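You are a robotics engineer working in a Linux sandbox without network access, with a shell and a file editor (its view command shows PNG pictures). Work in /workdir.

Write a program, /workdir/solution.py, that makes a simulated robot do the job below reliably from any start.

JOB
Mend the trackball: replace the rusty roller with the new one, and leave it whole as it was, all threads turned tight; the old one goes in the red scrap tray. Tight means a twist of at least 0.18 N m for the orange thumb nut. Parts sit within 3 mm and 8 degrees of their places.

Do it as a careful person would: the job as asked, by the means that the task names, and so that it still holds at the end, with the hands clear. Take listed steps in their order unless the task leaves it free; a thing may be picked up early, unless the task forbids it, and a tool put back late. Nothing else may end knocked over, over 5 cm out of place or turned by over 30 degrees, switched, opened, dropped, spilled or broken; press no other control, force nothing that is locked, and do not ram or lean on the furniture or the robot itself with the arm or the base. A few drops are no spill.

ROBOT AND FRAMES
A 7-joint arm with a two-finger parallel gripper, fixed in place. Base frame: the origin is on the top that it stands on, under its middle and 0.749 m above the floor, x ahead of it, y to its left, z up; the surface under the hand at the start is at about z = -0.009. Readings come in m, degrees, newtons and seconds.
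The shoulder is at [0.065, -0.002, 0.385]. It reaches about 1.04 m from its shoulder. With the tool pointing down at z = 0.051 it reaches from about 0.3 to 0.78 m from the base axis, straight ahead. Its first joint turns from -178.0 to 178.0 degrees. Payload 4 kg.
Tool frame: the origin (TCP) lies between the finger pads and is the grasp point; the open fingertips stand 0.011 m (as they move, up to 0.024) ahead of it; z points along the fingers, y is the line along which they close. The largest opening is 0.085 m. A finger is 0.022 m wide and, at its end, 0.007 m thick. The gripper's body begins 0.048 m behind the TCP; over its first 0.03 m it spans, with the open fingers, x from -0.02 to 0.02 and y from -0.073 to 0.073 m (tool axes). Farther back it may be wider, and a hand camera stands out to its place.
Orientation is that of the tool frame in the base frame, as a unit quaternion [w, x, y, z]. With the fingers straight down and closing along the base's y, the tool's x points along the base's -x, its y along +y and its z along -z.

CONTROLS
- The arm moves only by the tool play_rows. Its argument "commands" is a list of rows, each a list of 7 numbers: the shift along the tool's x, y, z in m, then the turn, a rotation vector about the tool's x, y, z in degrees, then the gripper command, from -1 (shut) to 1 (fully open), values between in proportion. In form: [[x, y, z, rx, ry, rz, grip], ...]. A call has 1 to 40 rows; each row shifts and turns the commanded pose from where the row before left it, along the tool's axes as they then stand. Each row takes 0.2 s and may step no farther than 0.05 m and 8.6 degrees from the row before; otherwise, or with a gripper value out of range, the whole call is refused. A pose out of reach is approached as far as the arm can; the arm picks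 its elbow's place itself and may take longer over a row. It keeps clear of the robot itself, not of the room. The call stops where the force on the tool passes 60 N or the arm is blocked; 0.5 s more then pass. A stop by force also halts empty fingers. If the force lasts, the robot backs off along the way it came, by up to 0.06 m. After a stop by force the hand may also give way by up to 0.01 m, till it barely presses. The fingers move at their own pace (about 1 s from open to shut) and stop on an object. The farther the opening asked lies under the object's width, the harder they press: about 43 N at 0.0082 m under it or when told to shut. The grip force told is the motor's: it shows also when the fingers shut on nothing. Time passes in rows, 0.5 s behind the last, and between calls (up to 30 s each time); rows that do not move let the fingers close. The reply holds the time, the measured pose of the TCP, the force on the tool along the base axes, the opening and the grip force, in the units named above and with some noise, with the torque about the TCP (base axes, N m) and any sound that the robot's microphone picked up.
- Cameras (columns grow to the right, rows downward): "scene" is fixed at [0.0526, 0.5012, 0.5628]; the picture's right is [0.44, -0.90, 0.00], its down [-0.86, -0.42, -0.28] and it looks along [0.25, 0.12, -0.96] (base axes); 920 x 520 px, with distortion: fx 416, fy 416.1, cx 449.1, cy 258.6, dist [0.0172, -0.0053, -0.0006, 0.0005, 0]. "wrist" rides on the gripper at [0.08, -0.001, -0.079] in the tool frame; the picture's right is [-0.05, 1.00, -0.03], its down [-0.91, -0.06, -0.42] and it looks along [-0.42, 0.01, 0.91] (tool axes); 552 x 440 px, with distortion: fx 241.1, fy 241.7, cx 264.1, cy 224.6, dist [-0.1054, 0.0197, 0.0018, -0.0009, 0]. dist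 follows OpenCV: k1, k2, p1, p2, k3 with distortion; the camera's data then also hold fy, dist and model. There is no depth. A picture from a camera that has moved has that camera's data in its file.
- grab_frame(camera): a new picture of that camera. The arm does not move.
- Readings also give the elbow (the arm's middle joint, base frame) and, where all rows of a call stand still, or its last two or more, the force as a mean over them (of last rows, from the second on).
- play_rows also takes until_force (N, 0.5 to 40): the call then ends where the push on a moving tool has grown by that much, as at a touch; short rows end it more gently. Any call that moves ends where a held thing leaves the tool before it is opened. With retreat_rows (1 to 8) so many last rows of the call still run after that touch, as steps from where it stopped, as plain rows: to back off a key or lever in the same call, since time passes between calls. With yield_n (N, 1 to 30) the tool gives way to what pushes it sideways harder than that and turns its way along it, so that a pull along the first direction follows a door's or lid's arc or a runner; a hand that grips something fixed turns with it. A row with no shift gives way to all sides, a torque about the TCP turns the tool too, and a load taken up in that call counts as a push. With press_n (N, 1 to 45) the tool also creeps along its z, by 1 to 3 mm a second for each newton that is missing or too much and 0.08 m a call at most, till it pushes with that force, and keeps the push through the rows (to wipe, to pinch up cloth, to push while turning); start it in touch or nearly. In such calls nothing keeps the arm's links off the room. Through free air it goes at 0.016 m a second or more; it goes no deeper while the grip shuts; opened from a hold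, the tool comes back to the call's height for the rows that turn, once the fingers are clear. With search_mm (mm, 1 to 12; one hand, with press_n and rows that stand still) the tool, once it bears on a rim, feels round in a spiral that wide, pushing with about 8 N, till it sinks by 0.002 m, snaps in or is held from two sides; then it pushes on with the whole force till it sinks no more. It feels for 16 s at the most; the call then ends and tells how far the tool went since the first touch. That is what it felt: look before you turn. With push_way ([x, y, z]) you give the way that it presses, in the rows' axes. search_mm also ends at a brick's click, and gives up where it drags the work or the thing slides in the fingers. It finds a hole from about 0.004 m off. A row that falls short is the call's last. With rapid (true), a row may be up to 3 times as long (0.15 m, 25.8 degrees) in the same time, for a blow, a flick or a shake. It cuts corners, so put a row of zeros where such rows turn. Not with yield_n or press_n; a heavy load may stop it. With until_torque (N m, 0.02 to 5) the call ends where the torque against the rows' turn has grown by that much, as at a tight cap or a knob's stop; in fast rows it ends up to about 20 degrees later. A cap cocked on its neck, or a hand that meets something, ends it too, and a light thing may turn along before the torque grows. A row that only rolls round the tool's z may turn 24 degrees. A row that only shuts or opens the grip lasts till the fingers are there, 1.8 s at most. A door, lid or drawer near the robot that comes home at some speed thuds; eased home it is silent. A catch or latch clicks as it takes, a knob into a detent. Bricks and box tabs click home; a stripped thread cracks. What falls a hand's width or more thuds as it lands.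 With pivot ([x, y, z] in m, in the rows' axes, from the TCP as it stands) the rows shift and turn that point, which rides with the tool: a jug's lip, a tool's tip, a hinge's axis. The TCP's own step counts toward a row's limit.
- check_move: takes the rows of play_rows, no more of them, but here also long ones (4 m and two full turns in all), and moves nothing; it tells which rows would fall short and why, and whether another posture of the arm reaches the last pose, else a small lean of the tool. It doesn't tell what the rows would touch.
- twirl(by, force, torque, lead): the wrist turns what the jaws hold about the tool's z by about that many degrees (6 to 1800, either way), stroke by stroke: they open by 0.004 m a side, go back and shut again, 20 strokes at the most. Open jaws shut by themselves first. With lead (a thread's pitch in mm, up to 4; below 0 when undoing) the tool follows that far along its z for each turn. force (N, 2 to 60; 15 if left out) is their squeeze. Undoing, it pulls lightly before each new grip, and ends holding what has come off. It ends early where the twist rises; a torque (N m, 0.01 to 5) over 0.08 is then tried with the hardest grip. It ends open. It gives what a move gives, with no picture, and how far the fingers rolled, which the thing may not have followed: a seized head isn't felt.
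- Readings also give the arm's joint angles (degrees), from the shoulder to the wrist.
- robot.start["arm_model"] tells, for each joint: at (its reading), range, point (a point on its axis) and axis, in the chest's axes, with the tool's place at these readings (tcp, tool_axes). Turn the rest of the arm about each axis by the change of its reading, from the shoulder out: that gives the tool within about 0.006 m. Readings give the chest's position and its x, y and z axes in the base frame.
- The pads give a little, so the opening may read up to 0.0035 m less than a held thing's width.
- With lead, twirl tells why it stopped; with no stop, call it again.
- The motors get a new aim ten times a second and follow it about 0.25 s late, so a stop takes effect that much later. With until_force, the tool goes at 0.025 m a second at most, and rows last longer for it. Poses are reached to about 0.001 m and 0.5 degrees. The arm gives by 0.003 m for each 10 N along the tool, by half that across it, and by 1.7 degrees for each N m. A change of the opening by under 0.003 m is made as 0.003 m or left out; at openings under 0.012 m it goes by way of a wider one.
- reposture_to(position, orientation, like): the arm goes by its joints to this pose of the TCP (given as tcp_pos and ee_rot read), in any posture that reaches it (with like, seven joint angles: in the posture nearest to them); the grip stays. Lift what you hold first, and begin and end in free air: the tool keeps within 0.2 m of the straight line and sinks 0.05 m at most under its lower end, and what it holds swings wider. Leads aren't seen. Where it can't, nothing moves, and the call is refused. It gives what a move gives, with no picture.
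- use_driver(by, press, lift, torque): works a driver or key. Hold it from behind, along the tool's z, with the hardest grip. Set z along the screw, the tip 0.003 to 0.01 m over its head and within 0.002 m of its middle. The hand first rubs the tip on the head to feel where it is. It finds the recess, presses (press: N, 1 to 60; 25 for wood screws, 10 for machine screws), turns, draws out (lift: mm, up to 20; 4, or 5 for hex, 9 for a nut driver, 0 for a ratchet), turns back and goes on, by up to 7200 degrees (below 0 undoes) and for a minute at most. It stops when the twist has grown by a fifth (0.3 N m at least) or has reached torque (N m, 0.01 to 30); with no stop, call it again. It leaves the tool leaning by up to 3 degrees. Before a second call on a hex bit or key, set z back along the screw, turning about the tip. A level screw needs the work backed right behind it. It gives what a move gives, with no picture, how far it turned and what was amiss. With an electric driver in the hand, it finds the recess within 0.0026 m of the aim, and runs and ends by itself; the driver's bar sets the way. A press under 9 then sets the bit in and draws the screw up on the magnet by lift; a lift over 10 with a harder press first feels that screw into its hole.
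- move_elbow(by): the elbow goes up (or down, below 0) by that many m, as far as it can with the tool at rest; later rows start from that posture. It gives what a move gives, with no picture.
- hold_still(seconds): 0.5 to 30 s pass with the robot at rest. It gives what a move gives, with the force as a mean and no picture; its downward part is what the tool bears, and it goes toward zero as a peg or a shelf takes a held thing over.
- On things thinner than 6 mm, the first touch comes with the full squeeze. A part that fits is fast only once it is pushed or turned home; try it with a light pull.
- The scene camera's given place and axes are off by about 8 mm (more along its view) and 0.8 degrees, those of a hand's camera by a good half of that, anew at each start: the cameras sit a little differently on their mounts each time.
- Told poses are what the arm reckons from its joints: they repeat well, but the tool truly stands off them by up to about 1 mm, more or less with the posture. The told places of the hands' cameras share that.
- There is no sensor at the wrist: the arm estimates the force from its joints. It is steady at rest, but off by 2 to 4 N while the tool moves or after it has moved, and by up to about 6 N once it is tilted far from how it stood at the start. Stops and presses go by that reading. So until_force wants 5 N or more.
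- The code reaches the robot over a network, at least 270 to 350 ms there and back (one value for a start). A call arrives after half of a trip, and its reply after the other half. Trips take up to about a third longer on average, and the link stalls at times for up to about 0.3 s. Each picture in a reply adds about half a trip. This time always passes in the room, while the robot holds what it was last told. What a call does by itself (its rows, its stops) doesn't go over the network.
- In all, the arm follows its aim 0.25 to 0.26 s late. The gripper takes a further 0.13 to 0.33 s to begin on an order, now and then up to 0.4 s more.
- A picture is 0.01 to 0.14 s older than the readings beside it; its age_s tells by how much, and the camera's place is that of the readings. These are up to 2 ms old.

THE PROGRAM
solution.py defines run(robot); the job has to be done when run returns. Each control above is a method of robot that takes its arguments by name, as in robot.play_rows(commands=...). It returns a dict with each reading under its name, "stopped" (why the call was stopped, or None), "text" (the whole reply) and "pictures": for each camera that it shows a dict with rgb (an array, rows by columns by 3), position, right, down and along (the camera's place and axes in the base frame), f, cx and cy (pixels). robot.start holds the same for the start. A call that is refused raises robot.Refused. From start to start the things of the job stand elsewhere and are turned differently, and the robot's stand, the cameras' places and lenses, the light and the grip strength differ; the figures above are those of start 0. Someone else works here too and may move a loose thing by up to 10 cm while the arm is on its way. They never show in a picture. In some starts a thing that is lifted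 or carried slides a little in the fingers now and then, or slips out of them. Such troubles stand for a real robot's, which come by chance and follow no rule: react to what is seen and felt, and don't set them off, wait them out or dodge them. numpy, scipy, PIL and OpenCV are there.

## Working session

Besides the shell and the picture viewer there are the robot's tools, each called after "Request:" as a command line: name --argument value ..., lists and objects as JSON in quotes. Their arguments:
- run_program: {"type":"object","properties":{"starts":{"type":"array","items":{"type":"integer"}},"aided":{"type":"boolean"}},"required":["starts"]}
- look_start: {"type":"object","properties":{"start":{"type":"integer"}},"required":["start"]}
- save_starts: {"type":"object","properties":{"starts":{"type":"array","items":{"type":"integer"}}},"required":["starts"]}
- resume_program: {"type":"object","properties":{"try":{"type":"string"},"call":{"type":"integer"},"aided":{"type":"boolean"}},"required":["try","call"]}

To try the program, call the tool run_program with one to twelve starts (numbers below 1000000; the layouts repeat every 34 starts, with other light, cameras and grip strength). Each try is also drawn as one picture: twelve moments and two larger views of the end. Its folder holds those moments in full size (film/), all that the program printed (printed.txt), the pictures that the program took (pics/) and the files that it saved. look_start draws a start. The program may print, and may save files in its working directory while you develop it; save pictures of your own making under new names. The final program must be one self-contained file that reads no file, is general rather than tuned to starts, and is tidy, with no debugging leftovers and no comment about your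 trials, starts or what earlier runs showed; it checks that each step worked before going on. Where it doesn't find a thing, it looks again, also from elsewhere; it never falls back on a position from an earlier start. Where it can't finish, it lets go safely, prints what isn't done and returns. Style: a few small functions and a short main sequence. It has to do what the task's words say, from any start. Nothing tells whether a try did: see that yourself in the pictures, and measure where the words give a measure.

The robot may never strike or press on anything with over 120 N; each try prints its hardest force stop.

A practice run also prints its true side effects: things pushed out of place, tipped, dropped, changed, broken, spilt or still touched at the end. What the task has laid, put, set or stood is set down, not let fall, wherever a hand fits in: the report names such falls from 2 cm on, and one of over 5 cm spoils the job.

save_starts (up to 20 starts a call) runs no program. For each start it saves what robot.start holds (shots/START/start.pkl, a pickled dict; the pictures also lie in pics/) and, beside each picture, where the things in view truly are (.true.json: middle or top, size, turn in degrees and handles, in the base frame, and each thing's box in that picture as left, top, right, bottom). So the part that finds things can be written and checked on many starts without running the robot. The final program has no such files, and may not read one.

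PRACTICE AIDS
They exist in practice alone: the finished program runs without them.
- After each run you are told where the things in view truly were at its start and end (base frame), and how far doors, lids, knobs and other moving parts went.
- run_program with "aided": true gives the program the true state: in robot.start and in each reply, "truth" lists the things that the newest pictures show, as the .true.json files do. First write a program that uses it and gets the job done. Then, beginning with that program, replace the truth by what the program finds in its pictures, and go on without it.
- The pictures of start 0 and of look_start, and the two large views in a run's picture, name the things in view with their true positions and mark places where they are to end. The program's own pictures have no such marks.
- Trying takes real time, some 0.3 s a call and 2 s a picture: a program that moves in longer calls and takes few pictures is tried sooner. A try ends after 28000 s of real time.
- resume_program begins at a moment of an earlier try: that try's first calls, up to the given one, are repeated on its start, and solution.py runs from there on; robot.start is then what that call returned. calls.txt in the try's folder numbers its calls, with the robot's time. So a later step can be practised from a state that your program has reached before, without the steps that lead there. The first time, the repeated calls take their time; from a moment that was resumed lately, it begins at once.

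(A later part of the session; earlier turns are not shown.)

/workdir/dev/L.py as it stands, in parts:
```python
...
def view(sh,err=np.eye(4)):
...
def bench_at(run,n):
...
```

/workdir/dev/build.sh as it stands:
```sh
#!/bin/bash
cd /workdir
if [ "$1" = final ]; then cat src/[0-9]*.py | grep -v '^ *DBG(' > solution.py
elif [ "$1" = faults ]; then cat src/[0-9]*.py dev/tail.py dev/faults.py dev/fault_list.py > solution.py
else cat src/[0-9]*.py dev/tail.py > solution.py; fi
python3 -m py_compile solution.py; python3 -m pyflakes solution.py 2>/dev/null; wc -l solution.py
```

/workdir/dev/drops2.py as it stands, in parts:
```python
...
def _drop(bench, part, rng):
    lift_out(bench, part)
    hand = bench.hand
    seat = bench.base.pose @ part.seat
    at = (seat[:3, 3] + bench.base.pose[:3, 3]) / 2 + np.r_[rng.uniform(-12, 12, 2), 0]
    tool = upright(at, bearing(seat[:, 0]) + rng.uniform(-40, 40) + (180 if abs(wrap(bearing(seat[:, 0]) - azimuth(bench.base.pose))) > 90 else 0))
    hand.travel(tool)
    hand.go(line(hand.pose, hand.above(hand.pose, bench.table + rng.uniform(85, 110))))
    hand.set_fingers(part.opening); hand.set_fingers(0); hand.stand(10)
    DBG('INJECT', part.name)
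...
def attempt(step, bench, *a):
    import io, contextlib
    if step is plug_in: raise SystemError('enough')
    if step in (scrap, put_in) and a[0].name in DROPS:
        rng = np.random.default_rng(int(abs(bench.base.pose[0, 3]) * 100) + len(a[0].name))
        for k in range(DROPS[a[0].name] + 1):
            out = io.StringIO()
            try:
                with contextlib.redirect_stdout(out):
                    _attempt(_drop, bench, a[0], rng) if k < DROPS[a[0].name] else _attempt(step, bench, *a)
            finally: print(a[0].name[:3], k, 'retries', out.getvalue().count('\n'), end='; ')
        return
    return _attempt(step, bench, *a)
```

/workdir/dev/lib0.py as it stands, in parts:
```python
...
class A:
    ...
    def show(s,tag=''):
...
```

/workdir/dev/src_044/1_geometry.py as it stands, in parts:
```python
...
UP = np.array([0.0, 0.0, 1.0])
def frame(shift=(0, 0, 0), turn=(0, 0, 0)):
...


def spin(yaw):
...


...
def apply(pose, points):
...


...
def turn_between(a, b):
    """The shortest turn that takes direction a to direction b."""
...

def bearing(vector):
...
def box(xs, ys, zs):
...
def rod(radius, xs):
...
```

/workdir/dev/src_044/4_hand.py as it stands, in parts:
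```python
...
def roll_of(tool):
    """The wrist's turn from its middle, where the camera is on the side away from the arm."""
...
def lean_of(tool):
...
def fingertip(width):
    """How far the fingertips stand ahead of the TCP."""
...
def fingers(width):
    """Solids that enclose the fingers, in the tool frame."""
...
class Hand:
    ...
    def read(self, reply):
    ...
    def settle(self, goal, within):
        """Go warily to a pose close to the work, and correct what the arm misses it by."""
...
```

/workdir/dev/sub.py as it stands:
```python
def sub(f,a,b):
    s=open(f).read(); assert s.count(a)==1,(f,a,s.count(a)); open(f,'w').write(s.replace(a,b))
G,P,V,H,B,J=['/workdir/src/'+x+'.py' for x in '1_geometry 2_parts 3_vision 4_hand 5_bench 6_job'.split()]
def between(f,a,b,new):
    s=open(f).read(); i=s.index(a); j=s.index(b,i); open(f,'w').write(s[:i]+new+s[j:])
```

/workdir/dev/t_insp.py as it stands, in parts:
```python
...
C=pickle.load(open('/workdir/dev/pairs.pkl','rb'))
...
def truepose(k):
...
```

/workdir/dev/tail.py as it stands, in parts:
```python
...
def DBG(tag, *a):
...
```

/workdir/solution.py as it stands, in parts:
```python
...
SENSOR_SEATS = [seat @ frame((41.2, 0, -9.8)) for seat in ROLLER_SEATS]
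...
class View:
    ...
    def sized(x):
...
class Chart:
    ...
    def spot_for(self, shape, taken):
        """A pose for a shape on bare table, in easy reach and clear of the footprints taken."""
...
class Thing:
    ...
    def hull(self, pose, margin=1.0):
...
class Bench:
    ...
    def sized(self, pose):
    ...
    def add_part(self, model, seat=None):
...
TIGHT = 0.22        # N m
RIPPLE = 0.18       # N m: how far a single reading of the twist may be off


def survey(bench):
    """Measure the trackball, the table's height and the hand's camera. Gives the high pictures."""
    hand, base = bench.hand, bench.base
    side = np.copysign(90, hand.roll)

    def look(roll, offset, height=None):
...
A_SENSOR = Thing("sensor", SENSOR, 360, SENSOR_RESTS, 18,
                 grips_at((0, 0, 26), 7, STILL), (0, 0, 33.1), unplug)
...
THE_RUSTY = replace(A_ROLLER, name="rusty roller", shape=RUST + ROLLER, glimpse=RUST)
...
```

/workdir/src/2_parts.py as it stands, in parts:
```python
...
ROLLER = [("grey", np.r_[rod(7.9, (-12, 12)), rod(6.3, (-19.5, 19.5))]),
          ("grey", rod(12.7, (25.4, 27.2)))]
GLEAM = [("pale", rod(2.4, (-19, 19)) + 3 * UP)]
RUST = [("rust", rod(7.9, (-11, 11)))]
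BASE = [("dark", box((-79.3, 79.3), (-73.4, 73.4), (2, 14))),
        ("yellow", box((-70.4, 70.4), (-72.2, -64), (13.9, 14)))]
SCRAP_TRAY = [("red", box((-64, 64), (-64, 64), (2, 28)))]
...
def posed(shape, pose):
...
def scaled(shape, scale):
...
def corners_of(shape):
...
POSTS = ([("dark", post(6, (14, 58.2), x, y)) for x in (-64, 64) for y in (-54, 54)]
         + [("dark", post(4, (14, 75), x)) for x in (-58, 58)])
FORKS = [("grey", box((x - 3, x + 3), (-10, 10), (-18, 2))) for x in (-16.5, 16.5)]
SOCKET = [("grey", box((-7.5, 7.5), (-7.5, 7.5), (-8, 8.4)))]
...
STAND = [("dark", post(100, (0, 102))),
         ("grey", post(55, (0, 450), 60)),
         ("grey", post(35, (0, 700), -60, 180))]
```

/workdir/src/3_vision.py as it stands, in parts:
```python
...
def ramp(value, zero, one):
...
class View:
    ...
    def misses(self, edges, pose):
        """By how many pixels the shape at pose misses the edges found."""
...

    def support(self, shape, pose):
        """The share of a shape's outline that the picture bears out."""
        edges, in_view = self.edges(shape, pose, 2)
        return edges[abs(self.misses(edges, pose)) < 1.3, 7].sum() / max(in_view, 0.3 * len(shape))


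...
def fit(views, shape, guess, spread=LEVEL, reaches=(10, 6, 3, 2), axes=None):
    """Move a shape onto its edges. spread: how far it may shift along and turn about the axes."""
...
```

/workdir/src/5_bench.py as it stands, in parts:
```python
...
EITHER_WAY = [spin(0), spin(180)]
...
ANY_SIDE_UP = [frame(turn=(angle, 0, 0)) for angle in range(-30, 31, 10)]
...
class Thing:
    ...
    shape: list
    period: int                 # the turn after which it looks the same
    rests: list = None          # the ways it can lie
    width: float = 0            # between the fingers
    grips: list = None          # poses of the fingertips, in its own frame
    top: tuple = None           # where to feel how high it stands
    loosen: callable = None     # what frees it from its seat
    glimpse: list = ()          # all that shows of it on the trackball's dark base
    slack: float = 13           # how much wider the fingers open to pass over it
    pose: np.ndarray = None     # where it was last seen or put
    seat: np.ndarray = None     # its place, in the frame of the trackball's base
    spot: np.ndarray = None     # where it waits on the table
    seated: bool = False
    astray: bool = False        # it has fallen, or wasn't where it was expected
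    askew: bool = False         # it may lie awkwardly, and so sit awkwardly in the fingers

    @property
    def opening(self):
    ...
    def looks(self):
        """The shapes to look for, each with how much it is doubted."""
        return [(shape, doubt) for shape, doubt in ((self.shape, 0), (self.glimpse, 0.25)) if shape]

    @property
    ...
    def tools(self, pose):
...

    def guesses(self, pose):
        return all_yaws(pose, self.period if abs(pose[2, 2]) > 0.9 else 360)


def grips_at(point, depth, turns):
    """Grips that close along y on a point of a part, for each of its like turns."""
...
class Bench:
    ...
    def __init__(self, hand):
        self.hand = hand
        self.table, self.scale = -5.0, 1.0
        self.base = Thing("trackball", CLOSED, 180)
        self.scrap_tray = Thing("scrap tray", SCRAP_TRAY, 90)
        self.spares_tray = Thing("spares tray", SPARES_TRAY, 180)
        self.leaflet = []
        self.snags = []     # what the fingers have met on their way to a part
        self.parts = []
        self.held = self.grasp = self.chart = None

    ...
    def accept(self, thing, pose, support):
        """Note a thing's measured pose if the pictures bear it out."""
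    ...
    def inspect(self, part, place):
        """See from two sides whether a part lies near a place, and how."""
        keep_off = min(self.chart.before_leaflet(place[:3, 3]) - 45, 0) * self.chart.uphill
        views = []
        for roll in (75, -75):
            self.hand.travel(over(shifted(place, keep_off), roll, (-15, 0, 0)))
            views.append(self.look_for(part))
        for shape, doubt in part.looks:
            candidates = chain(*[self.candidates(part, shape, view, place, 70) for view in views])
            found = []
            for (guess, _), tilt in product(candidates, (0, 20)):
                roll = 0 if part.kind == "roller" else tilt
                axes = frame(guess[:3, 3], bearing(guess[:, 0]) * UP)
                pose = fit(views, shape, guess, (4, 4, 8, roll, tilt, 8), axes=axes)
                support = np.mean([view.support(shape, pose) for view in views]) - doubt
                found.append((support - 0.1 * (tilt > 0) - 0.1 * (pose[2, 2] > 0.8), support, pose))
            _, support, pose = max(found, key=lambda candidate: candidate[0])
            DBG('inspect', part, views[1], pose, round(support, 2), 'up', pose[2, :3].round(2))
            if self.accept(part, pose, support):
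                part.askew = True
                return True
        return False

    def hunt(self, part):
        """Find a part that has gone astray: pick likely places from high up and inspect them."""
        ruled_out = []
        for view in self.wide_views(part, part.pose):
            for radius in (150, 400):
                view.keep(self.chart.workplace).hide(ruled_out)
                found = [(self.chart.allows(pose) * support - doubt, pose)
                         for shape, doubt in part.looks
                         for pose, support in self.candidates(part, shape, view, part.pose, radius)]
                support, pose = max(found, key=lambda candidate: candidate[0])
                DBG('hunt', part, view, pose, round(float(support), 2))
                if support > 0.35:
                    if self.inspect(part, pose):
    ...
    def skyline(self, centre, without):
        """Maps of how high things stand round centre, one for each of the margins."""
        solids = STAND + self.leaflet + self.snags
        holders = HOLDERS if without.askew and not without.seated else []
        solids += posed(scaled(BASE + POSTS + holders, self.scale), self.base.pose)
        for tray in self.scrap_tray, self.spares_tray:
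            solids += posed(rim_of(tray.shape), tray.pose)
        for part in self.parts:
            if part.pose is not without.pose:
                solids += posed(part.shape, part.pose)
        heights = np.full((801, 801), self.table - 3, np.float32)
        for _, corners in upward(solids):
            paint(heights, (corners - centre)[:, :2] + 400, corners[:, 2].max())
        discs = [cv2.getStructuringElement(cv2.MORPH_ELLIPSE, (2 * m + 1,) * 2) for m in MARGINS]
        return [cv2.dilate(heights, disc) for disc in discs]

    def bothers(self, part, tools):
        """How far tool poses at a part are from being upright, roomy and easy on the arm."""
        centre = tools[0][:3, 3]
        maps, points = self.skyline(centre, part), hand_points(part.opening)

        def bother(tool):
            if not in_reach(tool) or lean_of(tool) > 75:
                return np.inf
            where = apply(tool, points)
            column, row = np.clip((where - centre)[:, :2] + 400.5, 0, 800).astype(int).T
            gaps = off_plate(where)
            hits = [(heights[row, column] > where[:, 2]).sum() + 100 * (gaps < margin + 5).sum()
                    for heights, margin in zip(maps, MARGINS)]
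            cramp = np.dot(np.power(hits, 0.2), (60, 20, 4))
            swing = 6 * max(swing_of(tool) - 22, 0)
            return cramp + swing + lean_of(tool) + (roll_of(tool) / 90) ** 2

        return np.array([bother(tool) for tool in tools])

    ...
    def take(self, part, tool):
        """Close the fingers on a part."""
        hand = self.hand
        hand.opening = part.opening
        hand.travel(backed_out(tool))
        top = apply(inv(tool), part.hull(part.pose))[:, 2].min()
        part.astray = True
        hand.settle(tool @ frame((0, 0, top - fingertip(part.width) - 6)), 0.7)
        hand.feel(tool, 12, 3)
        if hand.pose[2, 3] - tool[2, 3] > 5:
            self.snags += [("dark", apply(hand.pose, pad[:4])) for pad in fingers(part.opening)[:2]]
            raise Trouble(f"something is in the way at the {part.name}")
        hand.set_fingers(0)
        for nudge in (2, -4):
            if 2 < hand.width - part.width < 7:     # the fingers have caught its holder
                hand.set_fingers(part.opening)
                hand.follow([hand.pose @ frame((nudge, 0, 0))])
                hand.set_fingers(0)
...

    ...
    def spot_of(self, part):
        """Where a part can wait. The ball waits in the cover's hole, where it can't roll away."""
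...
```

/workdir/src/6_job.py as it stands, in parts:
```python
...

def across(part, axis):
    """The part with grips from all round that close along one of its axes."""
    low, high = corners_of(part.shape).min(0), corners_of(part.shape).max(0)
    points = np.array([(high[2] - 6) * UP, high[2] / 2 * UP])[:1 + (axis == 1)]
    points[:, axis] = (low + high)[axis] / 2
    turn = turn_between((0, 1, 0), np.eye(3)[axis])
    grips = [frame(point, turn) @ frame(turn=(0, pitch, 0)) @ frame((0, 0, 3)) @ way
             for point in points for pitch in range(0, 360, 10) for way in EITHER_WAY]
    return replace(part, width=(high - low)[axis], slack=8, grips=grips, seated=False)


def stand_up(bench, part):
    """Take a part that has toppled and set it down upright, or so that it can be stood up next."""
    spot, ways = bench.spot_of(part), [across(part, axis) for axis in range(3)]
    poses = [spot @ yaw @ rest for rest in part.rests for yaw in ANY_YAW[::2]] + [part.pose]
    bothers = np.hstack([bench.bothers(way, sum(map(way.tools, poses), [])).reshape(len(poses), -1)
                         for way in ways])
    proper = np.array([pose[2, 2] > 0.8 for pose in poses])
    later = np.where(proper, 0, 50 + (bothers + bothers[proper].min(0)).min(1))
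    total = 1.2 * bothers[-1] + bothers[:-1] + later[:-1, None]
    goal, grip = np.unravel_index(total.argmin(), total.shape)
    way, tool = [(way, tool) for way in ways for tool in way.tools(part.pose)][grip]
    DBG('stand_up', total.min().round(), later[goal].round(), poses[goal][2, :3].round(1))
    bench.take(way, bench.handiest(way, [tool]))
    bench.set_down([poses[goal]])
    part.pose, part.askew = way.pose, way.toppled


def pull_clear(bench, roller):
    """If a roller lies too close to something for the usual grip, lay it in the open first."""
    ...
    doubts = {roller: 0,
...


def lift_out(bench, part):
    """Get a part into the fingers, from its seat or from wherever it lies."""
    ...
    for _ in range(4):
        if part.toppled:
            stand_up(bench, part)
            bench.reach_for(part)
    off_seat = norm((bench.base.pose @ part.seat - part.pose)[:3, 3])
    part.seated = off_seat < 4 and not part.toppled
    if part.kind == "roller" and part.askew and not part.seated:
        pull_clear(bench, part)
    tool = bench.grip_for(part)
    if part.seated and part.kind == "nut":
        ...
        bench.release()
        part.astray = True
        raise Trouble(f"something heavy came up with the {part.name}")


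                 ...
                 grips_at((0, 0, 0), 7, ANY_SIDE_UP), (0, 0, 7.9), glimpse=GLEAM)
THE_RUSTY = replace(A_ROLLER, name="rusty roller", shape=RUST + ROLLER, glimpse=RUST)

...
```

```bash
cd /workdir && awk '/# 324 PAIR/{f=1} f' runs/046_start3071/log.txt | sed -E 's/ t[0-9]+ play</ /; s/ T [-0-9.]+//; s/ j \[[^]]*\]//; s/\{.*\}//; s/ (rusty|new) roller//' | cut -c1-170 | tail -42
```

```text
  # 324 pull_clear [144.0, 120.0, 7.0] 
  # 324 handiest 7 lean 7 roll 33 
325 travel<take<pull_clear 19  [435.6, 357.9, 140.6] F [-2.7, 0.0, -0.8] w10.3
326 settle<take<pull_clear 3  [435.6, 359.0, 76.4] F [0.0, -1.8, 2.9] w9.9
327 settle<take<pull_clear 2  [434.8, 359.3, 74.3] F [-0.6, -0.6, 3.7] w10.3
328 settle<take<pull_clear 2  [434.5, 359.1, 74.4] F [-0.5, -0.8, 3.1] w10.3
329 feel<take<pull_clear<lift_out 4  [436.4, 360.1, 74.8] F [-1.6, -1.2, 2.3] w9.9 stopped in row 4: the force on the tool changed by as much as was asked; the commanded 
  # 329 TROUBLE something is in the way at the 
  # 329 STEP _drop 
330 rise<free_hand<attempt 4  [435.6, 360.5, 139.9] F [-2.2, -1.6, -0.5] w10.3
331 set_fingers<reach_for<lift_out 1  [435.4, 360.6, 139.4] F [-2.21, -1.6, -0.55] w59.6
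  # 331 handiest 146 lean 13 roll -62 
332 travel<find<reach_for 19  [415.1, 365.9, 140.8] F [-2.32, -0.93, -1.33] w59.6
333 look<look_for<find<reach_for<lift_out<_drop 
  # 333 spot 0.46 at [302.0, 399.2, 28.0] y171 err [-112.0, 36.2, -0.0] dy-176 tilt114
334 travel<wide_views<_hunt 30  [440.7, 336.6, 329.2] F [-2.22, -0.24, -0.89] w59.6
335 look<look_for<wide_views<_hunt<find<reach_for 
  # 335 WIDE 
336 travel<_hunt<find 12  [418.4, 351.6, 141.0] F [-1.6, -0.7, -0.9] w59.6
337 look<look_for<_hunt<find<reach_for<lift_out 
338 travel<_hunt<find 25  [397.1, 370.9, 141.0] F [-2.6, -1.2, -1.3] w59.6
339 look<look_for<_hunt<find<reach_for<lift_out 
  # 339 PAIR [-4. -7. 37.] at [413.7, 363.1, 28.0] y-13 err [-0.3, 0.1, -0.0] dy0 tilt114
  # 339 pull_clear [54.0, 54.0, 238.0] 
  # 339 handiest 54 lean 3 roll -59 
340 travel<take<lift_out 8  [408.8, 364.7, 140.6] F [-2.6, 0.1, -2.0] w29.7
341 settle<take<lift_out 3  [408.1, 364.0, 73.3] F [-1.7, -1.0, -1.7] w29.7
342 feel<take<lift_out<_drop 10  [408.0, 364.2, 44.5] F [-1.9, -1.3, -0.8] w29.7
343 set_fingers<take<lift_out 1  [408.1, 364.2, 44.7] F [-1.87, -1.23, -0.72] w17.3
344 lift_out<_drop<attempt 5  [408.2, 363.7, 59.0] F [-2.1, -0.2, -2.8] w17.3
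345 travel<_drop<attempt 10  [417.3, 381.4, 140.4] F [-2.34, -0.35, -1.77] w17.3
346 _drop<attempt<attempt 3  [417.5, 381.8, 99.0] F [-2.1, -0.4, -1.9] w17.3
347 set_fingers<_drop<attempt 1  [417.6, 381.5, 99.0] F [-2.14, -0.45, -1.4] w29.9
348 set_fingers<_drop<attempt 1  [417.6, 381.5, 98.9] F [-2.15, -0.47, -1.15] w0.0 heard: thud
349 _drop<attempt<attempt 10  [417.6, 381.5, 98.9] F [-2.14, -0.47, -1.18] w0.0
  # 349 INJECT 
  # 349 STEP put_in 
350 set_fingers<free_hand<attempt 1  [417.6, 381.5, 98.9] F [-2.16, -0.47, -1.16] w29.9
351 rise<free_hand<attempt 4  [416.9, 382.0, 141.0] F [-2.2, -0.3, -0.9] w29.9
352 set_fingers<reach_for<lift_out 1  [416.9, 382.0, 140.8] F [-2.17, -0.32, -0.87] w60.0
353 travel<wide_views<_hunt 28  [447.5, 353.9, 330.4] F [-3.13, -0.05, -0.99] w60.0
354 look<look_for<wide_views<_hunt<find<reach_for 
```

```bash
cd /workdir && python3 - <<'P'
exec(open('dev/sub.py').read())
# parts
sub(P,'RUST = [("rust", rod(7.9, (-11, 11)))]\n','''RUST = [("rust", rod(7.9, (-11, 11)))]
WHEEL_END = [("pale", rod(1.8, (19.5, 25.4))), ("pale", ROLLER[1][1]), ("not pale", ROLLER[1][1])]
''')
sub(P,'(-10, 10), (-18, 2))','(-10, 10), (-18, -1))')
# vision
between(V,'    def support(self','\n\nLEVEL','''    def support(self, shape, pose, least=0.3):
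        """The share of a shape's outline that the picture bears out, of what is in view.

        No less than the share least is taken to be in view.
        """
        edges, in_view = self.edges(shape, pose, 2)
        return edges[abs(self.misses(edges, pose)) < 1.3, 7].sum() / max(in_view, least * len(shape))
''')
sub(V,'''        return edges[abs(self.misses(edges, pose)) < 1.3, 7].sum() / max(in_view, least * len(shape))
''','''        borne_out = edges[abs(self.misses(edges, pose)) < 1.3, 7].sum()
        return borne_out / max(in_view, least * len(shape))
''')
# bench
sub(B,'''    slack: float = 13           # how much wider the fingers open to pass over it
''','''    doubt: float = 0.25         # how much less the glimpse counts than the whole shape
    slack: float = 13           # how much wider the fingers open to pass over it
    risk: float = 0             # how much these grips are shunned
''')
sub(B,'''        return [(shape, doubt) for shape, doubt in ((self.shape, 0), (self.glimpse, 0.25)) if shape]
''','''        return [(self.shape, 0), (self.glimpse, self.doubt)] if self.glimpse else [(self.shape, 0)]
''')
sub(B,"        self.snags = []     # what the fingers have met on their way to a part\n","        self.snags = []     # where the fingertips were to go in grips that failed\n")
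sub(B,"        solids = STAND + self.leaflet + self.snags\n","")
sub(B,"        solids += posed(scaled(BASE + POSTS + holders, self.scale), self.base.pose)\n","        solids = STAND + self.leaflet\n        solids += posed(scaled(BASE + POSTS + holders, self.scale), self.base.pose)\n")
sub(B,'''    def guesses(self, pose):
''','''    def tips(self, tool):
        return apply(tool, [(0, side * self.opening / 2, fingertip(self.width)) for side in (-1, 1)])

    def guesses(self, pose):
''')
sub(B,'''        return apply(tool, [(0, side * self.opening / 2, fingertip(self.width)) for side in (-1, 1)])
''','''        return apply(tool, box([0], (-self.opening / 2, self.opening / 2), [fingertip(self.width)]))
''')
sub(B,'''        centre = tools[0][:3, 3]
''','''        centre, snags = tools[0][:3, 3], np.reshape(self.snags, (-1, 1, 3))
''')
sub(B,'''            return cramp + swing + lean_of(tool) + (roll_of(tool) / 90) ** 2
''','''            tried = 35 * ramp(norm(snags - part.tips(tool), axis=2), 12, 2).sum()
            return cramp + swing + tried + part.risk + lean_of(tool) + (roll_of(tool) / 90) ** 2
''')
sub(B,'''            self.snags += [("dark", apply(hand.pose, pad[:4])) for pad in fingers(part.opening)[:2]]
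''','')
sub(B,'''        part.astray = True
        hand.settle(''','''        part.astray = True
        self.snags.extend(part.tips(tool))
        hand.settle(''')
sub(B,'''            if self.accept(part, pose, support):
                part.askew = True
                return True
        return False
''','''            if self.accept(part, pose, support):
                if shape is part.glimpse:
                    self.find_wheel(part, views)
                part.askew = True
                return True
        return False

    def find_wheel(self, roller, views):
        """Turn a roller about its barrel to where its axle and its pale or black wheel show."""
        shape = roller.glimpse + scaled(WHEEL_END, self.scale)
        level = frame(roller.pose[:3, 3], bearing(roller.pose[:, 0]) * UP)
        guesses = [level @ spin(yaw) @ frame(turn=(0, -pitch, 0))
                   for yaw in (0, 20, 160, 180, 200, 340) for pitch in (7, 25, 40, 55, -50)]
        poses = [fit(views, shape, guess, (2, 2, 4, 5, 5, 5), (4, 2)) for guess in guesses]
        roller.pose = max(poses, key=lambda pose: sum(v.support(shape, pose, 1) for v in views))
        DBG('wheel', roller, views[1], roller.pose, 'pitch', round(np.degrees(np.arcsin(roller.pose[2, 0]))))
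''')
# job
between(J,'def across(','    poses = [spot @ yaw','''def across(part, axis):
    """The part with grips from all round that close along one of its axes."""
    low, high = corners_of(part.shape).min(0), corners_of(part.shape).max(0)
    points = np.array([(high[2] - 6) * UP, high[2] / 2 * UP])[:1 + (axis == 1)]
    points[:, axis] = (low + high)[axis] / 2
    turn = turn_between((0, 1, 0), np.eye(3)[axis])
    grips = [frame(point, turn) @ frame(turn=(0, pitch, 0)) @ frame((0, 0, 3)) @ way
             for point in points for pitch in range(0, 360, 10) for way in EITHER_WAY]
    return replace(part, width=(high - low)[axis], slack=8, grips=grips, seated=False)


def along(roller, scale):
    """The roller with its usual grips, and with snug ones on its barrel and its wheel."""
    def hold(risk, width, slack, grips):
        return replace(roller, risk=risk, width=width * scale, slack=slack, grips=grips, seated=False)

    wheel, sides = 26.3 * scale, ANY_SIDE_UP[1::2]
    return [hold(0, 15.8, 13, roller.grips),
            hold(30, 15.8, 5, [grip for x in (0, -6, 5, -12, 9) for grip in grips_at((x, 0, 0), 6, sides)]),
            hold(45, 2.5, 9, grips_at((0, -wheel, 0), -4.5, [spin(90)])),
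            hold(60, 25.4, 9, grips_at((wheel, 0, 0), 7, sides))]


def set_right(bench, part):
    """Take a part that lies awkwardly and set it down properly, or so that this can be done next."""
    spot = bench.spot_of(part)
    ways = along(part, bench.scale) if part.kind == "roller" else [across(part, a) for a in range(3)]
''')
between(J,'def pull_clear(','def lift_out(','')
sub(J,"DBG('stand_up', total.min().round(),","DBG('set_right', way.risk, total.min().round(),")
sub(J,'''        if part.toppled:
            stand_up(bench, part)
''','''        if part.toppled or part.kind == "roller" and part.askew:
            set_right(bench, part)
''')
sub(J,'''    if part.kind == "roller" and part.askew and not part.seated:
        pull_clear(bench, part)
''','')
sub(J,"shape=RUST + ROLLER, glimpse=RUST)","shape=RUST + ROLLER, glimpse=RUST, doubt=0.15)")
P
sed -n '/^def along/,/^def take_off/p' src/6_job.py; awk 'length>100 && !/DBG/' src/*.py
```

```text
def along(roller, scale):
    """The roller with its usual grips, and with snug ones on its barrel and its wheel."""
    def hold(risk, width, slack, grips):
        return replace(roller, risk=risk, width=width * scale, slack=slack, grips=grips, seated=False)

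    wheel, sides = 26.3 * scale, ANY_SIDE_UP[1::2]
    return [hold(0, 15.8, 13, roller.grips),
            hold(30, 15.8, 5, [grip for x in (0, -6, 5, -12, 9) for grip in grips_at((x, 0, 0), 6, sides)]),
            hold(45, 2.5, 9, grips_at((0, -wheel, 0), -4.5, [spin(90)])),
            hold(60, 25.4, 9, grips_at((wheel, 0, 0), 7, sides))]


def set_right(bench, part):
    """Take a part that lies awkwardly and set it down properly, or so that this can be done next."""
    spot = bench.spot_of(part)
    ways = along(part, bench.scale) if part.kind == "roller" else [across(part, a) for a in range(3)]
    poses = [spot @ yaw @ rest for rest in part.rests for yaw in ANY_YAW[::2]] + [part.pose]
    bothers = np.hstack([bench.bothers(way, sum(map(way.tools, poses), [])).reshape(len(poses), -1)
                         for way in ways])
    proper = np.array([pose[2, 2] > 0.8 for pose in poses])
    later = np.where(proper, 0, 50 + (bothers + bothers[proper].min(0)).min(1))
    total = 1.2 * bothers[-1] + bothers[:-1] + later[:-1, None]
    goal, grip = np.unravel_index(total.argmin(), total.shape)
    way, tool = [(way, tool) for way in ways for tool in way.tools(part.pose)][grip]
    DBG('set_right', way.risk, total.min().round(), later[goal].round(), poses[goal][2, :3].round(1))
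    bench.take(way, bench.handiest(way, [tool]))
    bench.set_down([poses[goal]])
    part.pose, part.askew = way.pose, way.toppled


def lift_out(bench, part):
    """Get a part into the fingers, from its seat or from wherever it lies."""
    hand = bench.hand
    bench.reach_for(part)
    for _ in range(4):
        if part.toppled or part.kind == "roller" and part.askew:
            set_right(bench, part)
            bench.reach_for(part)
    off_seat = norm((bench.base.pose @ part.seat - part.pose)[:3, 3])
    part.seated = off_seat < 4 and not part.toppled
    tool = bench.grip_for(part)
    if part.seated and part.kind == "nut":
        tool = raised(tool, THREAD)     # the fingers have to pass over the cover's ring
    bench.take(part, tool)
    if part.seated and part.loosen:
        part.loosen(bench, part)
    part.seated, unladen = False, hand.force[2]
    hand.go(line(hand.pose, raised(hand.pose, 15), 4))
    if hand.force[2] < unladen - 7.5:
        hand.go(line(hand.pose, raised(hand.pose, -15), 4))
        bench.release()
        part.astray = True
        raise Trouble(f"something heavy came up with the {part.name}")


def take_off(bench, part):
        return replace(roller, risk=risk, width=width * scale, slack=slack, grips=grips, seated=False)
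            hold(30, 15.8, 5, [grip for x in (0, -6, 5, -12, 9) for grip in grips_at((x, 0, 0), 6, sides)]),
    """Take a part that lies awkwardly and set it down properly, or so that this can be done next."""
    ways = along(part, bench.scale) if part.kind == "roller" else [across(part, a) for a in range(3)]
```

```bash
cd /workdir && python3 - <<'P'
exec(open('dev/sub.py').read())
between(J,'def along(','    poses = [spot @ yaw','''def holds(bench, part):
    """Copies of a part with other grips, for when it lies awkwardly."""
    if part.kind != "roller":
        return [across(part, axis) for axis in range(3)]
    return [replace(part, risk=risk, width=width * bench.scale, slack=slack,
                    grips=[bench.sized(grip) for grip in grips])
            for risk, width, slack, grips in ROLLER_HOLDS]


def set_right(bench, part):
    """Take a part that lies awkwardly and set it down properly, or so that this can come next."""
    part.seated, part.astray = False, True
    spot, ways = bench.spot_of(part), holds(bench, part)
''')
sub(J,"slack=8, grips=grips, seated=False)","slack=8, grips=grips)")
sub(J,"    part.pose, part.askew = way.pose, way.toppled\n","    part.pose, part.astray, part.askew = way.pose, False, way.toppled\n")
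sub(J,'''twist may be off
''','''twist may be off

# Risk, width, slack and grips: as usual, snugly on the barrel, on the wheel's faces, on its rim.
ROLLER_HOLDS = [(0, 15.8, 13, grips_at((0, 0, 0), 7, ANY_SIDE_UP)),
                *[(12, 15.8, 5, grips_at((x, 0, 0), 6, ANY_SIDE_UP)) for x in (0, -6, 5, -12, 9)],
                (20, 2.5, 9, grips_at((0, -26.3, 0), -4.5, [spin(90)])),
                (30, 25.4, 9, grips_at((26.3, 0, 0), 7, ANY_SIDE_UP))]
''')
P
awk 'length>100 && !/DBG/' src/*.py
sed -i 's/rng.uniform(85, 110)/rng.uniform(90, 135)/; s/if step is plug_in: raise/if step is put_in and len(DROPS) == 1 or step is plug_in: raise/' dev/drops2.py
dev/build.sh && echo "BY_TRUTH = False; DROPS = {'rusty roller': 4}" >> solution.py && cat dev/drops2.py >> solution.py && python3 -m py_compile solution.py
cat > dev/t_sr.py <<'P'
__name__='x'
exec(open('/workdir/dev/t_insp.py').read())
def DBG(tag,*a):
    if tag in('set_right','handiest'): print(' ',tag,*a,end='')
for i in (0,9,10,11,12,14,16,18,24,25,26,31):
    k=C[i]; b,shots,err=bench_at(k['run'],k['n']); b.add_part(A_SENSOR,SENSOR_SEATS[1]); part=b.add_part(THE_RUSTY); part.pose=truepose(k); part.askew=True
    part.spot=b.chart.spot_for(part.shape,[p.hull(p.pose) for p in b.parts])
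    b.take=lambda *a:0; b.set_down=lambda *a:0; t=time.time(); print(i,end=''); set_right(b,part); print(' %.0fs'%(time.time()-t))
P
python3 dev/t_sr.py
```

```text
1621 solution.py
0  set_right 20 259.0 0.0 [0.1 0.  1. ]  handiest rusty roller 195 lean 8 roll 39 6s
9  set_right 20 195.0 0.0 [0.1 0.  1. ]  handiest rusty roller 140 lean 9 roll 58 6s
10  set_right 20 77.0 0.0 [0.1 0.  1. ]  handiest rusty roller 38 lean 11 roll 86 7s
11  set_right 20 110.0 0.0 [0.1 0.  1. ]  handiest rusty roller 126 lean 11 roll -55 5s
12  set_right 20 240.0 0.0 [0.1 0.  1. ]  handiest rusty roller 179 lean 13 roll 62 6s
14  set_right 30 106.0 0.0 [0.1 0.  1. ]  handiest rusty roller 47 lean 16 roll 65 6s
16  set_right 30 277.0 0.0 [0.1 0.  1. ]  handiest rusty roller 193 lean 24 roll 7 6s
18  set_right 0 286.0 0.0 [0.1 0.  1. ]  handiest rusty roller 238 lean 0 roll -3 6s
24  set_right 12 341.0 0.0 [0.1 0.  1. ]  handiest rusty roller 233 lean 9 roll -2 7s
25  set_right 20 238.0 0.0 [0.1 0.  1. ]  handiest rusty roller 176 lean 26 roll 21 6s
26  set_right 12 277.0 0.0 [0.1 0.  1. ]  handiest rusty roller 221 lean 0 roll -73 6s
31  set_right 20 81.0 0.0 [0.1 0.  1. ]  handiest rusty roller 45 lean 25 roll -36 7s
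```

```bash
cd /workdir && sed -i 's/\*\[(12, 15.8, 5/*[(8, 15.8, 5/; s/(20, 2.5, 9, grips/(10, 2.5, 9, grips/; s/(30, 25.4, 9, grips/(20, 25.4, 9, grips/' src/6_job.py && python3 dev/t_sr.py; dev/build.sh && echo "BY_TRUTH = False; DROPS = {'rusty roller': 4}" >> solution.py && cat dev/drops2.py >> solution.py && python3 -m py_compile solution.py
```

```text
0  set_right 10 237.0 0.0 [0.1 0.  1. ]  handiest rusty roller 185 lean 8 roll 39 6s
9  set_right 10 173.0 0.0 [0.1 0.  1. ]  handiest rusty roller 130 lean 9 roll 58 7s
10  set_right 10 55.0 0.0 [0.1 0.  1. ]  handiest rusty roller 28 lean 11 roll 86 7s
11  set_right 10 88.0 0.0 [0.1 0.  1. ]  handiest rusty roller 116 lean 11 roll -55 6s
12  set_right 10 218.0 0.0 [0.1 0.  1. ]  handiest rusty roller 169 lean 13 roll 62 6s
14  set_right 20 84.0 0.0 [0.1 0.  1. ]  handiest rusty roller 37 lean 16 roll 65 7s
16  set_right 20 255.0 0.0 [0.1 0.  1. ]  handiest rusty roller 183 lean 24 roll 7 6s
18  set_right 10 274.0 0.0 [0.1 0.  1. ]  handiest rusty roller 213 lean 8 roll 86 6s
24  set_right 8 333.0 0.0 [0.1 0.  1. ]  handiest rusty roller 229 lean 9 roll -2 7s
25  set_right 10 216.0 0.0 [0.1 0.  1. ]  handiest rusty roller 166 lean 26 roll 21 6s
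26  set_right 10 259.0 0.0 [0.1 0.  1. ]  handiest rusty roller 197 lean 11 roll 22 6s
31  set_right 10 59.0 0.0 [0.1 0.  1. ]  handiest rusty roller 35 lean 25 roll -36 7s
1621 solution.py
```

Request:
run_program --starts '[3060,3063,3071,3075,3076,3077]' --aided true

```text
start 3060: the program ran to its end; ended at 1082 s after 322 calls; force stops 0; side effects: none; picture: runs/047_start3060/film.png
truly, at the start (base frame, m): trackball base middle [0.123, 0.592, 0.03], turned 120.0 degrees; new roller middle [0.247, 0.204, 0.012], turned 89.0 degrees; red ball middle [0.123, 0.592, 0.047], turned 120.0 degrees; trackball cover middle [0.123, 0.592, 0.062], turned 120.0 degrees; orange thumb nut middle [0.154, 0.54, 0.064], turned 120.0 degrees; orange thumb nut middle [0.092, 0.645, 0.064], turned 120.0 degrees; scrap top [0.125, 0.804, -0.005], turned 117.0 degrees; trackball leaflet middle [-0.13, 0.516, 0.123], turned 91.0 degrees; red lead plug middle [-0.169, 0.773, -0.003], turned 126.0 degrees
truly, at the end (base frame, m): trackball base middle [0.123, 0.592, 0.03], turned 121.0 degrees; new roller middle [0.247, 0.204, 0.012], turned 89.0 degrees; steel roller middle [0.135, 0.564, 0.024], turned -149.0 degrees; idler roller middle [0.093, 0.6, 0.024], turned 76.0 degrees; red ball middle [0.23, 0.418, 0.021], turned 105.0 degrees; trackball cover middle [0.229, 0.417, 0.001], turned 30.0 degrees; optical sensor middle [0.013, 0.496, 0.008], turned 30.0 degrees; optical sensor middle [0.106, 0.546, 0.031], turned -149.0 degrees; orange thumb nut middle [0.092, 0.375, -0.001], turned 19.0 degrees; orange thumb nut middle [0.052, 0.439, -0.001], turned 12.0 degrees; rusty roller middle [0.121, 0.779, 0.005], turned -26.0 degrees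; scrap top [0.12, 0.804, -0.005], turned 119.0 degrees; red scrap tray middle [0.12, 0.804, 0.005], turned 119.0 degrees; red lead plug middle [-0.169, 0.773, -0.003], turned 126.0 degrees; red lead plug middle [-0.193, 0.786, -0.003], turned 87.0 degrees; orange lead plug middle [-0.194, 0.807, -0.003], turned 91.0 degrees
rus 0 retries 0; rus 1 retries 0; rus 2 retries 0; rus 3 retries 0; rus 4 retries 0; CRASH SystemError('enough') [('run', 1593), ('run', 1564), ('swap_roller', 1545), ('attempt', 1656)]
calls 322 real 1360 cpu 198

start 3063: the program ran to its end; ended at 1307 s after 324 calls; force stops 0; side effects: none; picture: runs/047_start3063/film.png
truly, at the start (base frame, m): trackball base middle [0.306, 0.47, 0.032], turned 107.0 degrees; new roller middle [0.234, 0.148, 0.015], turned 67.0 degrees; red ball middle [0.306, 0.47, 0.048], turned 107.0 degrees; trackball cover middle [0.306, 0.47, 0.062], turned 107.0 degrees; orange thumb nut middle [0.323, 0.416, 0.063], turned 107.0 degrees; orange thumb nut middle [0.29, 0.523, 0.063], turned 107.0 degrees; scrap top [0.312, 0.681, 0.0], turned 58.0 degrees; spares tray middle [0.197, 0.16, 0.007], turned 67.0 degrees; trackball leaflet middle [-0.017, 0.502, 0.129], turned 76.0 degrees
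truly, at the end (base frame, m): trackball base middle [0.307, 0.466, 0.032], turned 107.0 degrees; new roller middle [0.234, 0.148, 0.015], turned 67.0 degrees; steel roller middle [0.311, 0.439, 0.027], turned -162.0 degrees; idler roller middle [0.282, 0.479, 0.027], turned 62.0 degrees; red ball middle [0.156, 0.356, 0.024], turned 119.0 degrees; trackball cover middle [0.156, 0.356, 0.006], turned -90.0 degrees; optical sensor middle [0.235, 0.579, 0.012], turned 75.0 degrees; optical sensor middle [0.281, 0.429, 0.033], turned -163.0 degrees; orange thumb nut middle [0.324, 0.333, 0.004], turned 16.0 degrees; orange thumb nut middle [0.163, 0.485, 0.004], turned 1.0 degrees; rusty roller middle [0.296, 0.47, 0.019], turned -124.0 degrees; scrap top [0.312, 0.681, 0.0], turned 58.0 degrees; red scrap tray middle [0.312, 0.681, 0.01], turned 58.0 degrees; trackball leaflet middle [-0.017, 0.502, 0.129], turned 76.0 degrees; spares tray middle [0.197, 0.16, 0.007], turned 67.0 degrees
rus 0 retries 0; rus 1 retries 0; rus 2 retries 9; Stopped, as _drop keeps failing. Not done: swap the roller, close the trackball.
calls 324 real 1919 cpu 419

start 3071: the program ran to its end; ended at 1335 s after 371 calls; force stops 0; side effects: none; picture: runs/047_start3071/film.png
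truly, at the start (base frame, m): trackball base middle [0.404, 0.36, 0.032], turned 152.0 degrees; new roller middle [0.656, 0.405, 0.012], turned -155.0 degrees; red ball middle [0.404, 0.36, 0.049], turned 152.0 degrees; trackball cover middle [0.404, 0.36, 0.065], turned 152.0 degrees; orange thumb nut middle [0.459, 0.331, 0.066], turned 152.0 degrees; orange thumb nut middle [0.348, 0.389, 0.066], turned 152.0 degrees; scrap top [0.103, 0.275, -0.005], turned -171.0 degrees; red scrap tray middle [0.103, 0.275, 0.005], turned -171.0 degrees
truly, at the end (base frame, m): trackball base middle [0.403, 0.36, 0.032], turned 152.0 degrees; new roller middle [0.656, 0.405, 0.012], turned -155.0 degrees; steel roller middle [0.429, 0.341, 0.025], turned -118.0 degrees; idler roller middle [0.373, 0.351, 0.025], turned 107.0 degrees; red ball middle [0.285, 0.211, 0.022], turned 105.0 degrees; trackball cover middle [0.286, 0.212, 0.002], turned -30.0 degrees; optical sensor middle [0.267, 0.409, 0.009], turned -120.0 degrees; optical sensor middle [0.413, 0.311, 0.033], turned -118.0 degrees; orange thumb nut middle [0.519, 0.26, -0.001], turned 124.0 degrees; orange thumb nut middle [0.438, 0.192, -0.001], turned 135.0 degrees; rusty roller middle [0.119, 0.301, 0.006], turned 128.0 degrees; scrap top [0.103, 0.276, -0.005], turned -171.0 degrees; red scrap tray middle [0.103, 0.276, 0.005], turned -171.0 degrees; red lead plug middle [0.233, -0.051, -0.003], turned -147.0 degrees; trackball leaflet middle [0.468, 0.016, 0.124], turned -166.0 degrees; orange lead plug middle [0.2, -0.115, -0.003], turned -166.0 degrees
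rus 0 retries 0; rus 1 retries 0; rus 2 retries 0; rus 3 retries 0; rus 4 retries 0; CRASH SystemError('enough') [('run', 1593), ('run', 1564), ('swap_roller', 1545), ('attempt', 1656)]
calls 371 real 1844 cpu 347

start 3075: the program ran to its end; ended at 1439 s after 321 calls; force stops 0; side effects: none; picture: runs/047_start3075/film.png
truly, at the start (base frame, m): trackball base middle [0.117, 0.609, 0.028], turned 143.0 degrees; new roller middle [0.206, 0.238, 0.011], turned 104.0 degrees; red ball middle [0.117, 0.609, 0.043], turned 143.0 degrees; trackball cover middle [0.117, 0.609, 0.056], turned 143.0 degrees; orange thumb nut middle [0.16, 0.576, 0.059], turned 110.0 degrees; orange thumb nut middle [0.074, 0.641, 0.059], turned 117.0 degrees; scrap top [0.013, 0.802, -0.003], turned 123.0 degrees; spares tray middle [0.171, 0.225, 0.003], turned 104.0 degrees; trackball leaflet middle [-0.19, 0.449, 0.126], turned 102.0 degrees
truly, at the end (base frame, m): trackball base middle [0.118, 0.609, 0.028], turned 143.0 degrees; new roller middle [0.206, 0.238, 0.011], turned 104.0 degrees; steel roller middle [0.137, 0.591, 0.023], turned -127.0 degrees; idler roller middle [0.091, 0.605, 0.023], turned 98.0 degrees; red ball middle [0.049, 0.437, 0.02], turned 173.0 degrees; trackball cover middle [0.046, 0.438, 0.002], turned 149.0 degrees; optical sensor middle [0.196, 0.442, 0.008], turned 75.0 degrees; optical sensor middle [0.119, 0.566, 0.029], turned -127.0 degrees; orange thumb nut middle [-0.033, 0.631, 0.0], turned -101.0 degrees; orange thumb nut middle [0.214, 0.517, 0.0], turned -10.0 degrees; rusty roller middle [0.129, 0.583, 0.036], turned -41.0 degrees; scrap top [0.013, 0.802, -0.003], turned 123.0 degrees; spares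 tray middle [0.171, 0.225, 0.003], turned 104.0 degrees; trackball leaflet middle [-0.19, 0.449, 0.126], turned 102.0 degrees; red scrap tray middle [0.013, 0.802, 0.007], turned 123.0 degrees
rus 0 retries 0; rus 1 retries 9; Stopped, as _drop keeps failing. Not done: swap the roller, close the trackball.
calls 321 real 2058 cpu 516

start 3076: the program ran to its end; ended at 1634 s after 394 calls; force stops 0; side effects: none; picture: runs/047_start3076/film.png
truly, at the start (base frame, m): trackball base middle [0.154, -0.42, 0.032], turned 111.0 degrees; new roller middle [0.436, -0.729, 0.015], turned 120.0 degrees; red ball middle [0.154, -0.42, 0.047], turned 111.0 degrees; trackball cover middle [0.154, -0.42, 0.061], turned 111.0 degrees; orange thumb nut middle [0.174, -0.471, 0.062], turned 111.0 degrees; orange thumb nut middle [0.135, -0.369, 0.062], turned 111.0 degrees; scrap top [0.056, -0.228, 0.0], turned 111.0 degrees; trackball leaflet middle [-0.024, -0.65, 0.129], turned 122.0 degrees; red scrap tray middle [0.056, -0.228, 0.01], turned 111.0 degrees; orange lead plug middle [-0.185, -0.412, 0.003], turned 119.0 degrees
truly, at the end (base frame, m): trackball base middle [0.154, -0.42, 0.032], turned 112.0 degrees; new roller middle [0.436, -0.729, 0.015], turned 120.0 degrees; steel roller middle [0.161, -0.447, 0.027], turned -158.0 degrees; idler roller middle [0.129, -0.41, 0.027], turned 67.0 degrees; red ball middle [0.216, -0.602, 0.024], turned 119.0 degrees; trackball cover middle [0.216, -0.602, 0.006], turned 15.0 degrees; optical sensor middle [0.306, -0.492, 0.012], turned 120.0 degrees; optical sensor middle [0.133, -0.458, 0.033], turned -158.0 degrees; orange thumb nut middle [0.009, -0.36, 0.004], turned -150.0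 degrees; orange thumb nut middle [0.022, -0.432, 0.004], turned -42.0 degrees; rusty roller middle [0.142, -0.419, 0.019], turned -115.0 degrees; scrap top [0.056, -0.228, 0.0], turned 111.0 degrees; red scrap tray middle [0.056, -0.228, 0.01], turned 111.0 degrees; trackball leaflet middle [-0.024, -0.65, 0.129], turned 122.0 degrees; orange lead plug middle [-0.185, -0.412, 0.003], turned 119.0 degrees; yellow lead plug middle [-0.261, -0.381, 0.002], turned 122.0 degrees
rus 0 retries 0; rus 1 retries 0; rus 2 retries 1; rus 3 retries 9; Stopped, as _drop keeps failing. Not done: swap the roller, close the trackball.
calls 394 real 2248 cpu 558

start 3077: the program ran to its end; ended at 2873 s after 595 calls; force stops 0; side effects: none; picture: runs/047_start3077/film.png
truly, at the start (base frame, m): trackball base middle [0.129, -0.438, 0.03], turned 129.0 degrees; new roller middle [0.097, -0.811, 0.014], turned 94.0 degrees; red ball middle [0.129, -0.438, 0.045], turned 129.0 degrees; trackball cover middle [0.129, -0.438, 0.059], turned 129.0 degrees; orange thumb nut middle [0.163, -0.48, 0.06], turned 129.0 degrees; orange thumb nut middle [0.094, -0.396, 0.06], turned 129.0 degrees; scrap top [0.078, -0.236, -0.001], turned 95.0 degrees; trackball leaflet middle [-0.239, -0.524, 0.128], turned 92.0 degrees
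truly, at the end (base frame, m): trackball base middle [0.129, -0.439, 0.03], turned 130.0 degrees; new roller middle [0.097, -0.811, 0.014], turned 94.0 degrees; steel roller middle [-0.117, -0.689, 0.004], turned -111.0 degrees; idler roller middle [0.102, -0.436, 0.025], turned 85.0 degrees; red ball middle [-0.015, -0.567, 0.022], turned 114.0 degrees; trackball cover middle [-0.01, -0.568, 0.004], turned 129.0 degrees; optical sensor middle [0.135, -0.619, 0.01], turned 90.0 degrees; optical sensor middle [0.139, -0.492, 0.022], turned -109.0 degrees; orange thumb nut middle [0.184, -0.571, 0.002], turned 12.0 degrees; orange thumb nut middle [0.014, -0.367, 0.002], turned 6.0 degrees; rusty roller middle [0.07, -0.67, 0.004], turned 76.0 degrees; scrap top [0.078, -0.236, -0.001], turned 95.0 degrees; spares tray middle [0.06, -0.817, 0.005], turned 94.0 degrees; trackball leaflet middle [-0.239, -0.524, 0.128], turned 92.0 degrees; red scrap tray middle [0.078, -0.236, 0.008], turned 95.0 degrees
rus 0 retries 0; rus 1 retries 0; rus 2 retries 1; rus 3 retries 9; Stopped, as _drop keeps failing. Not done: swap the roller, close the trackball.
calls 595 real 3543 cpu 1154
```

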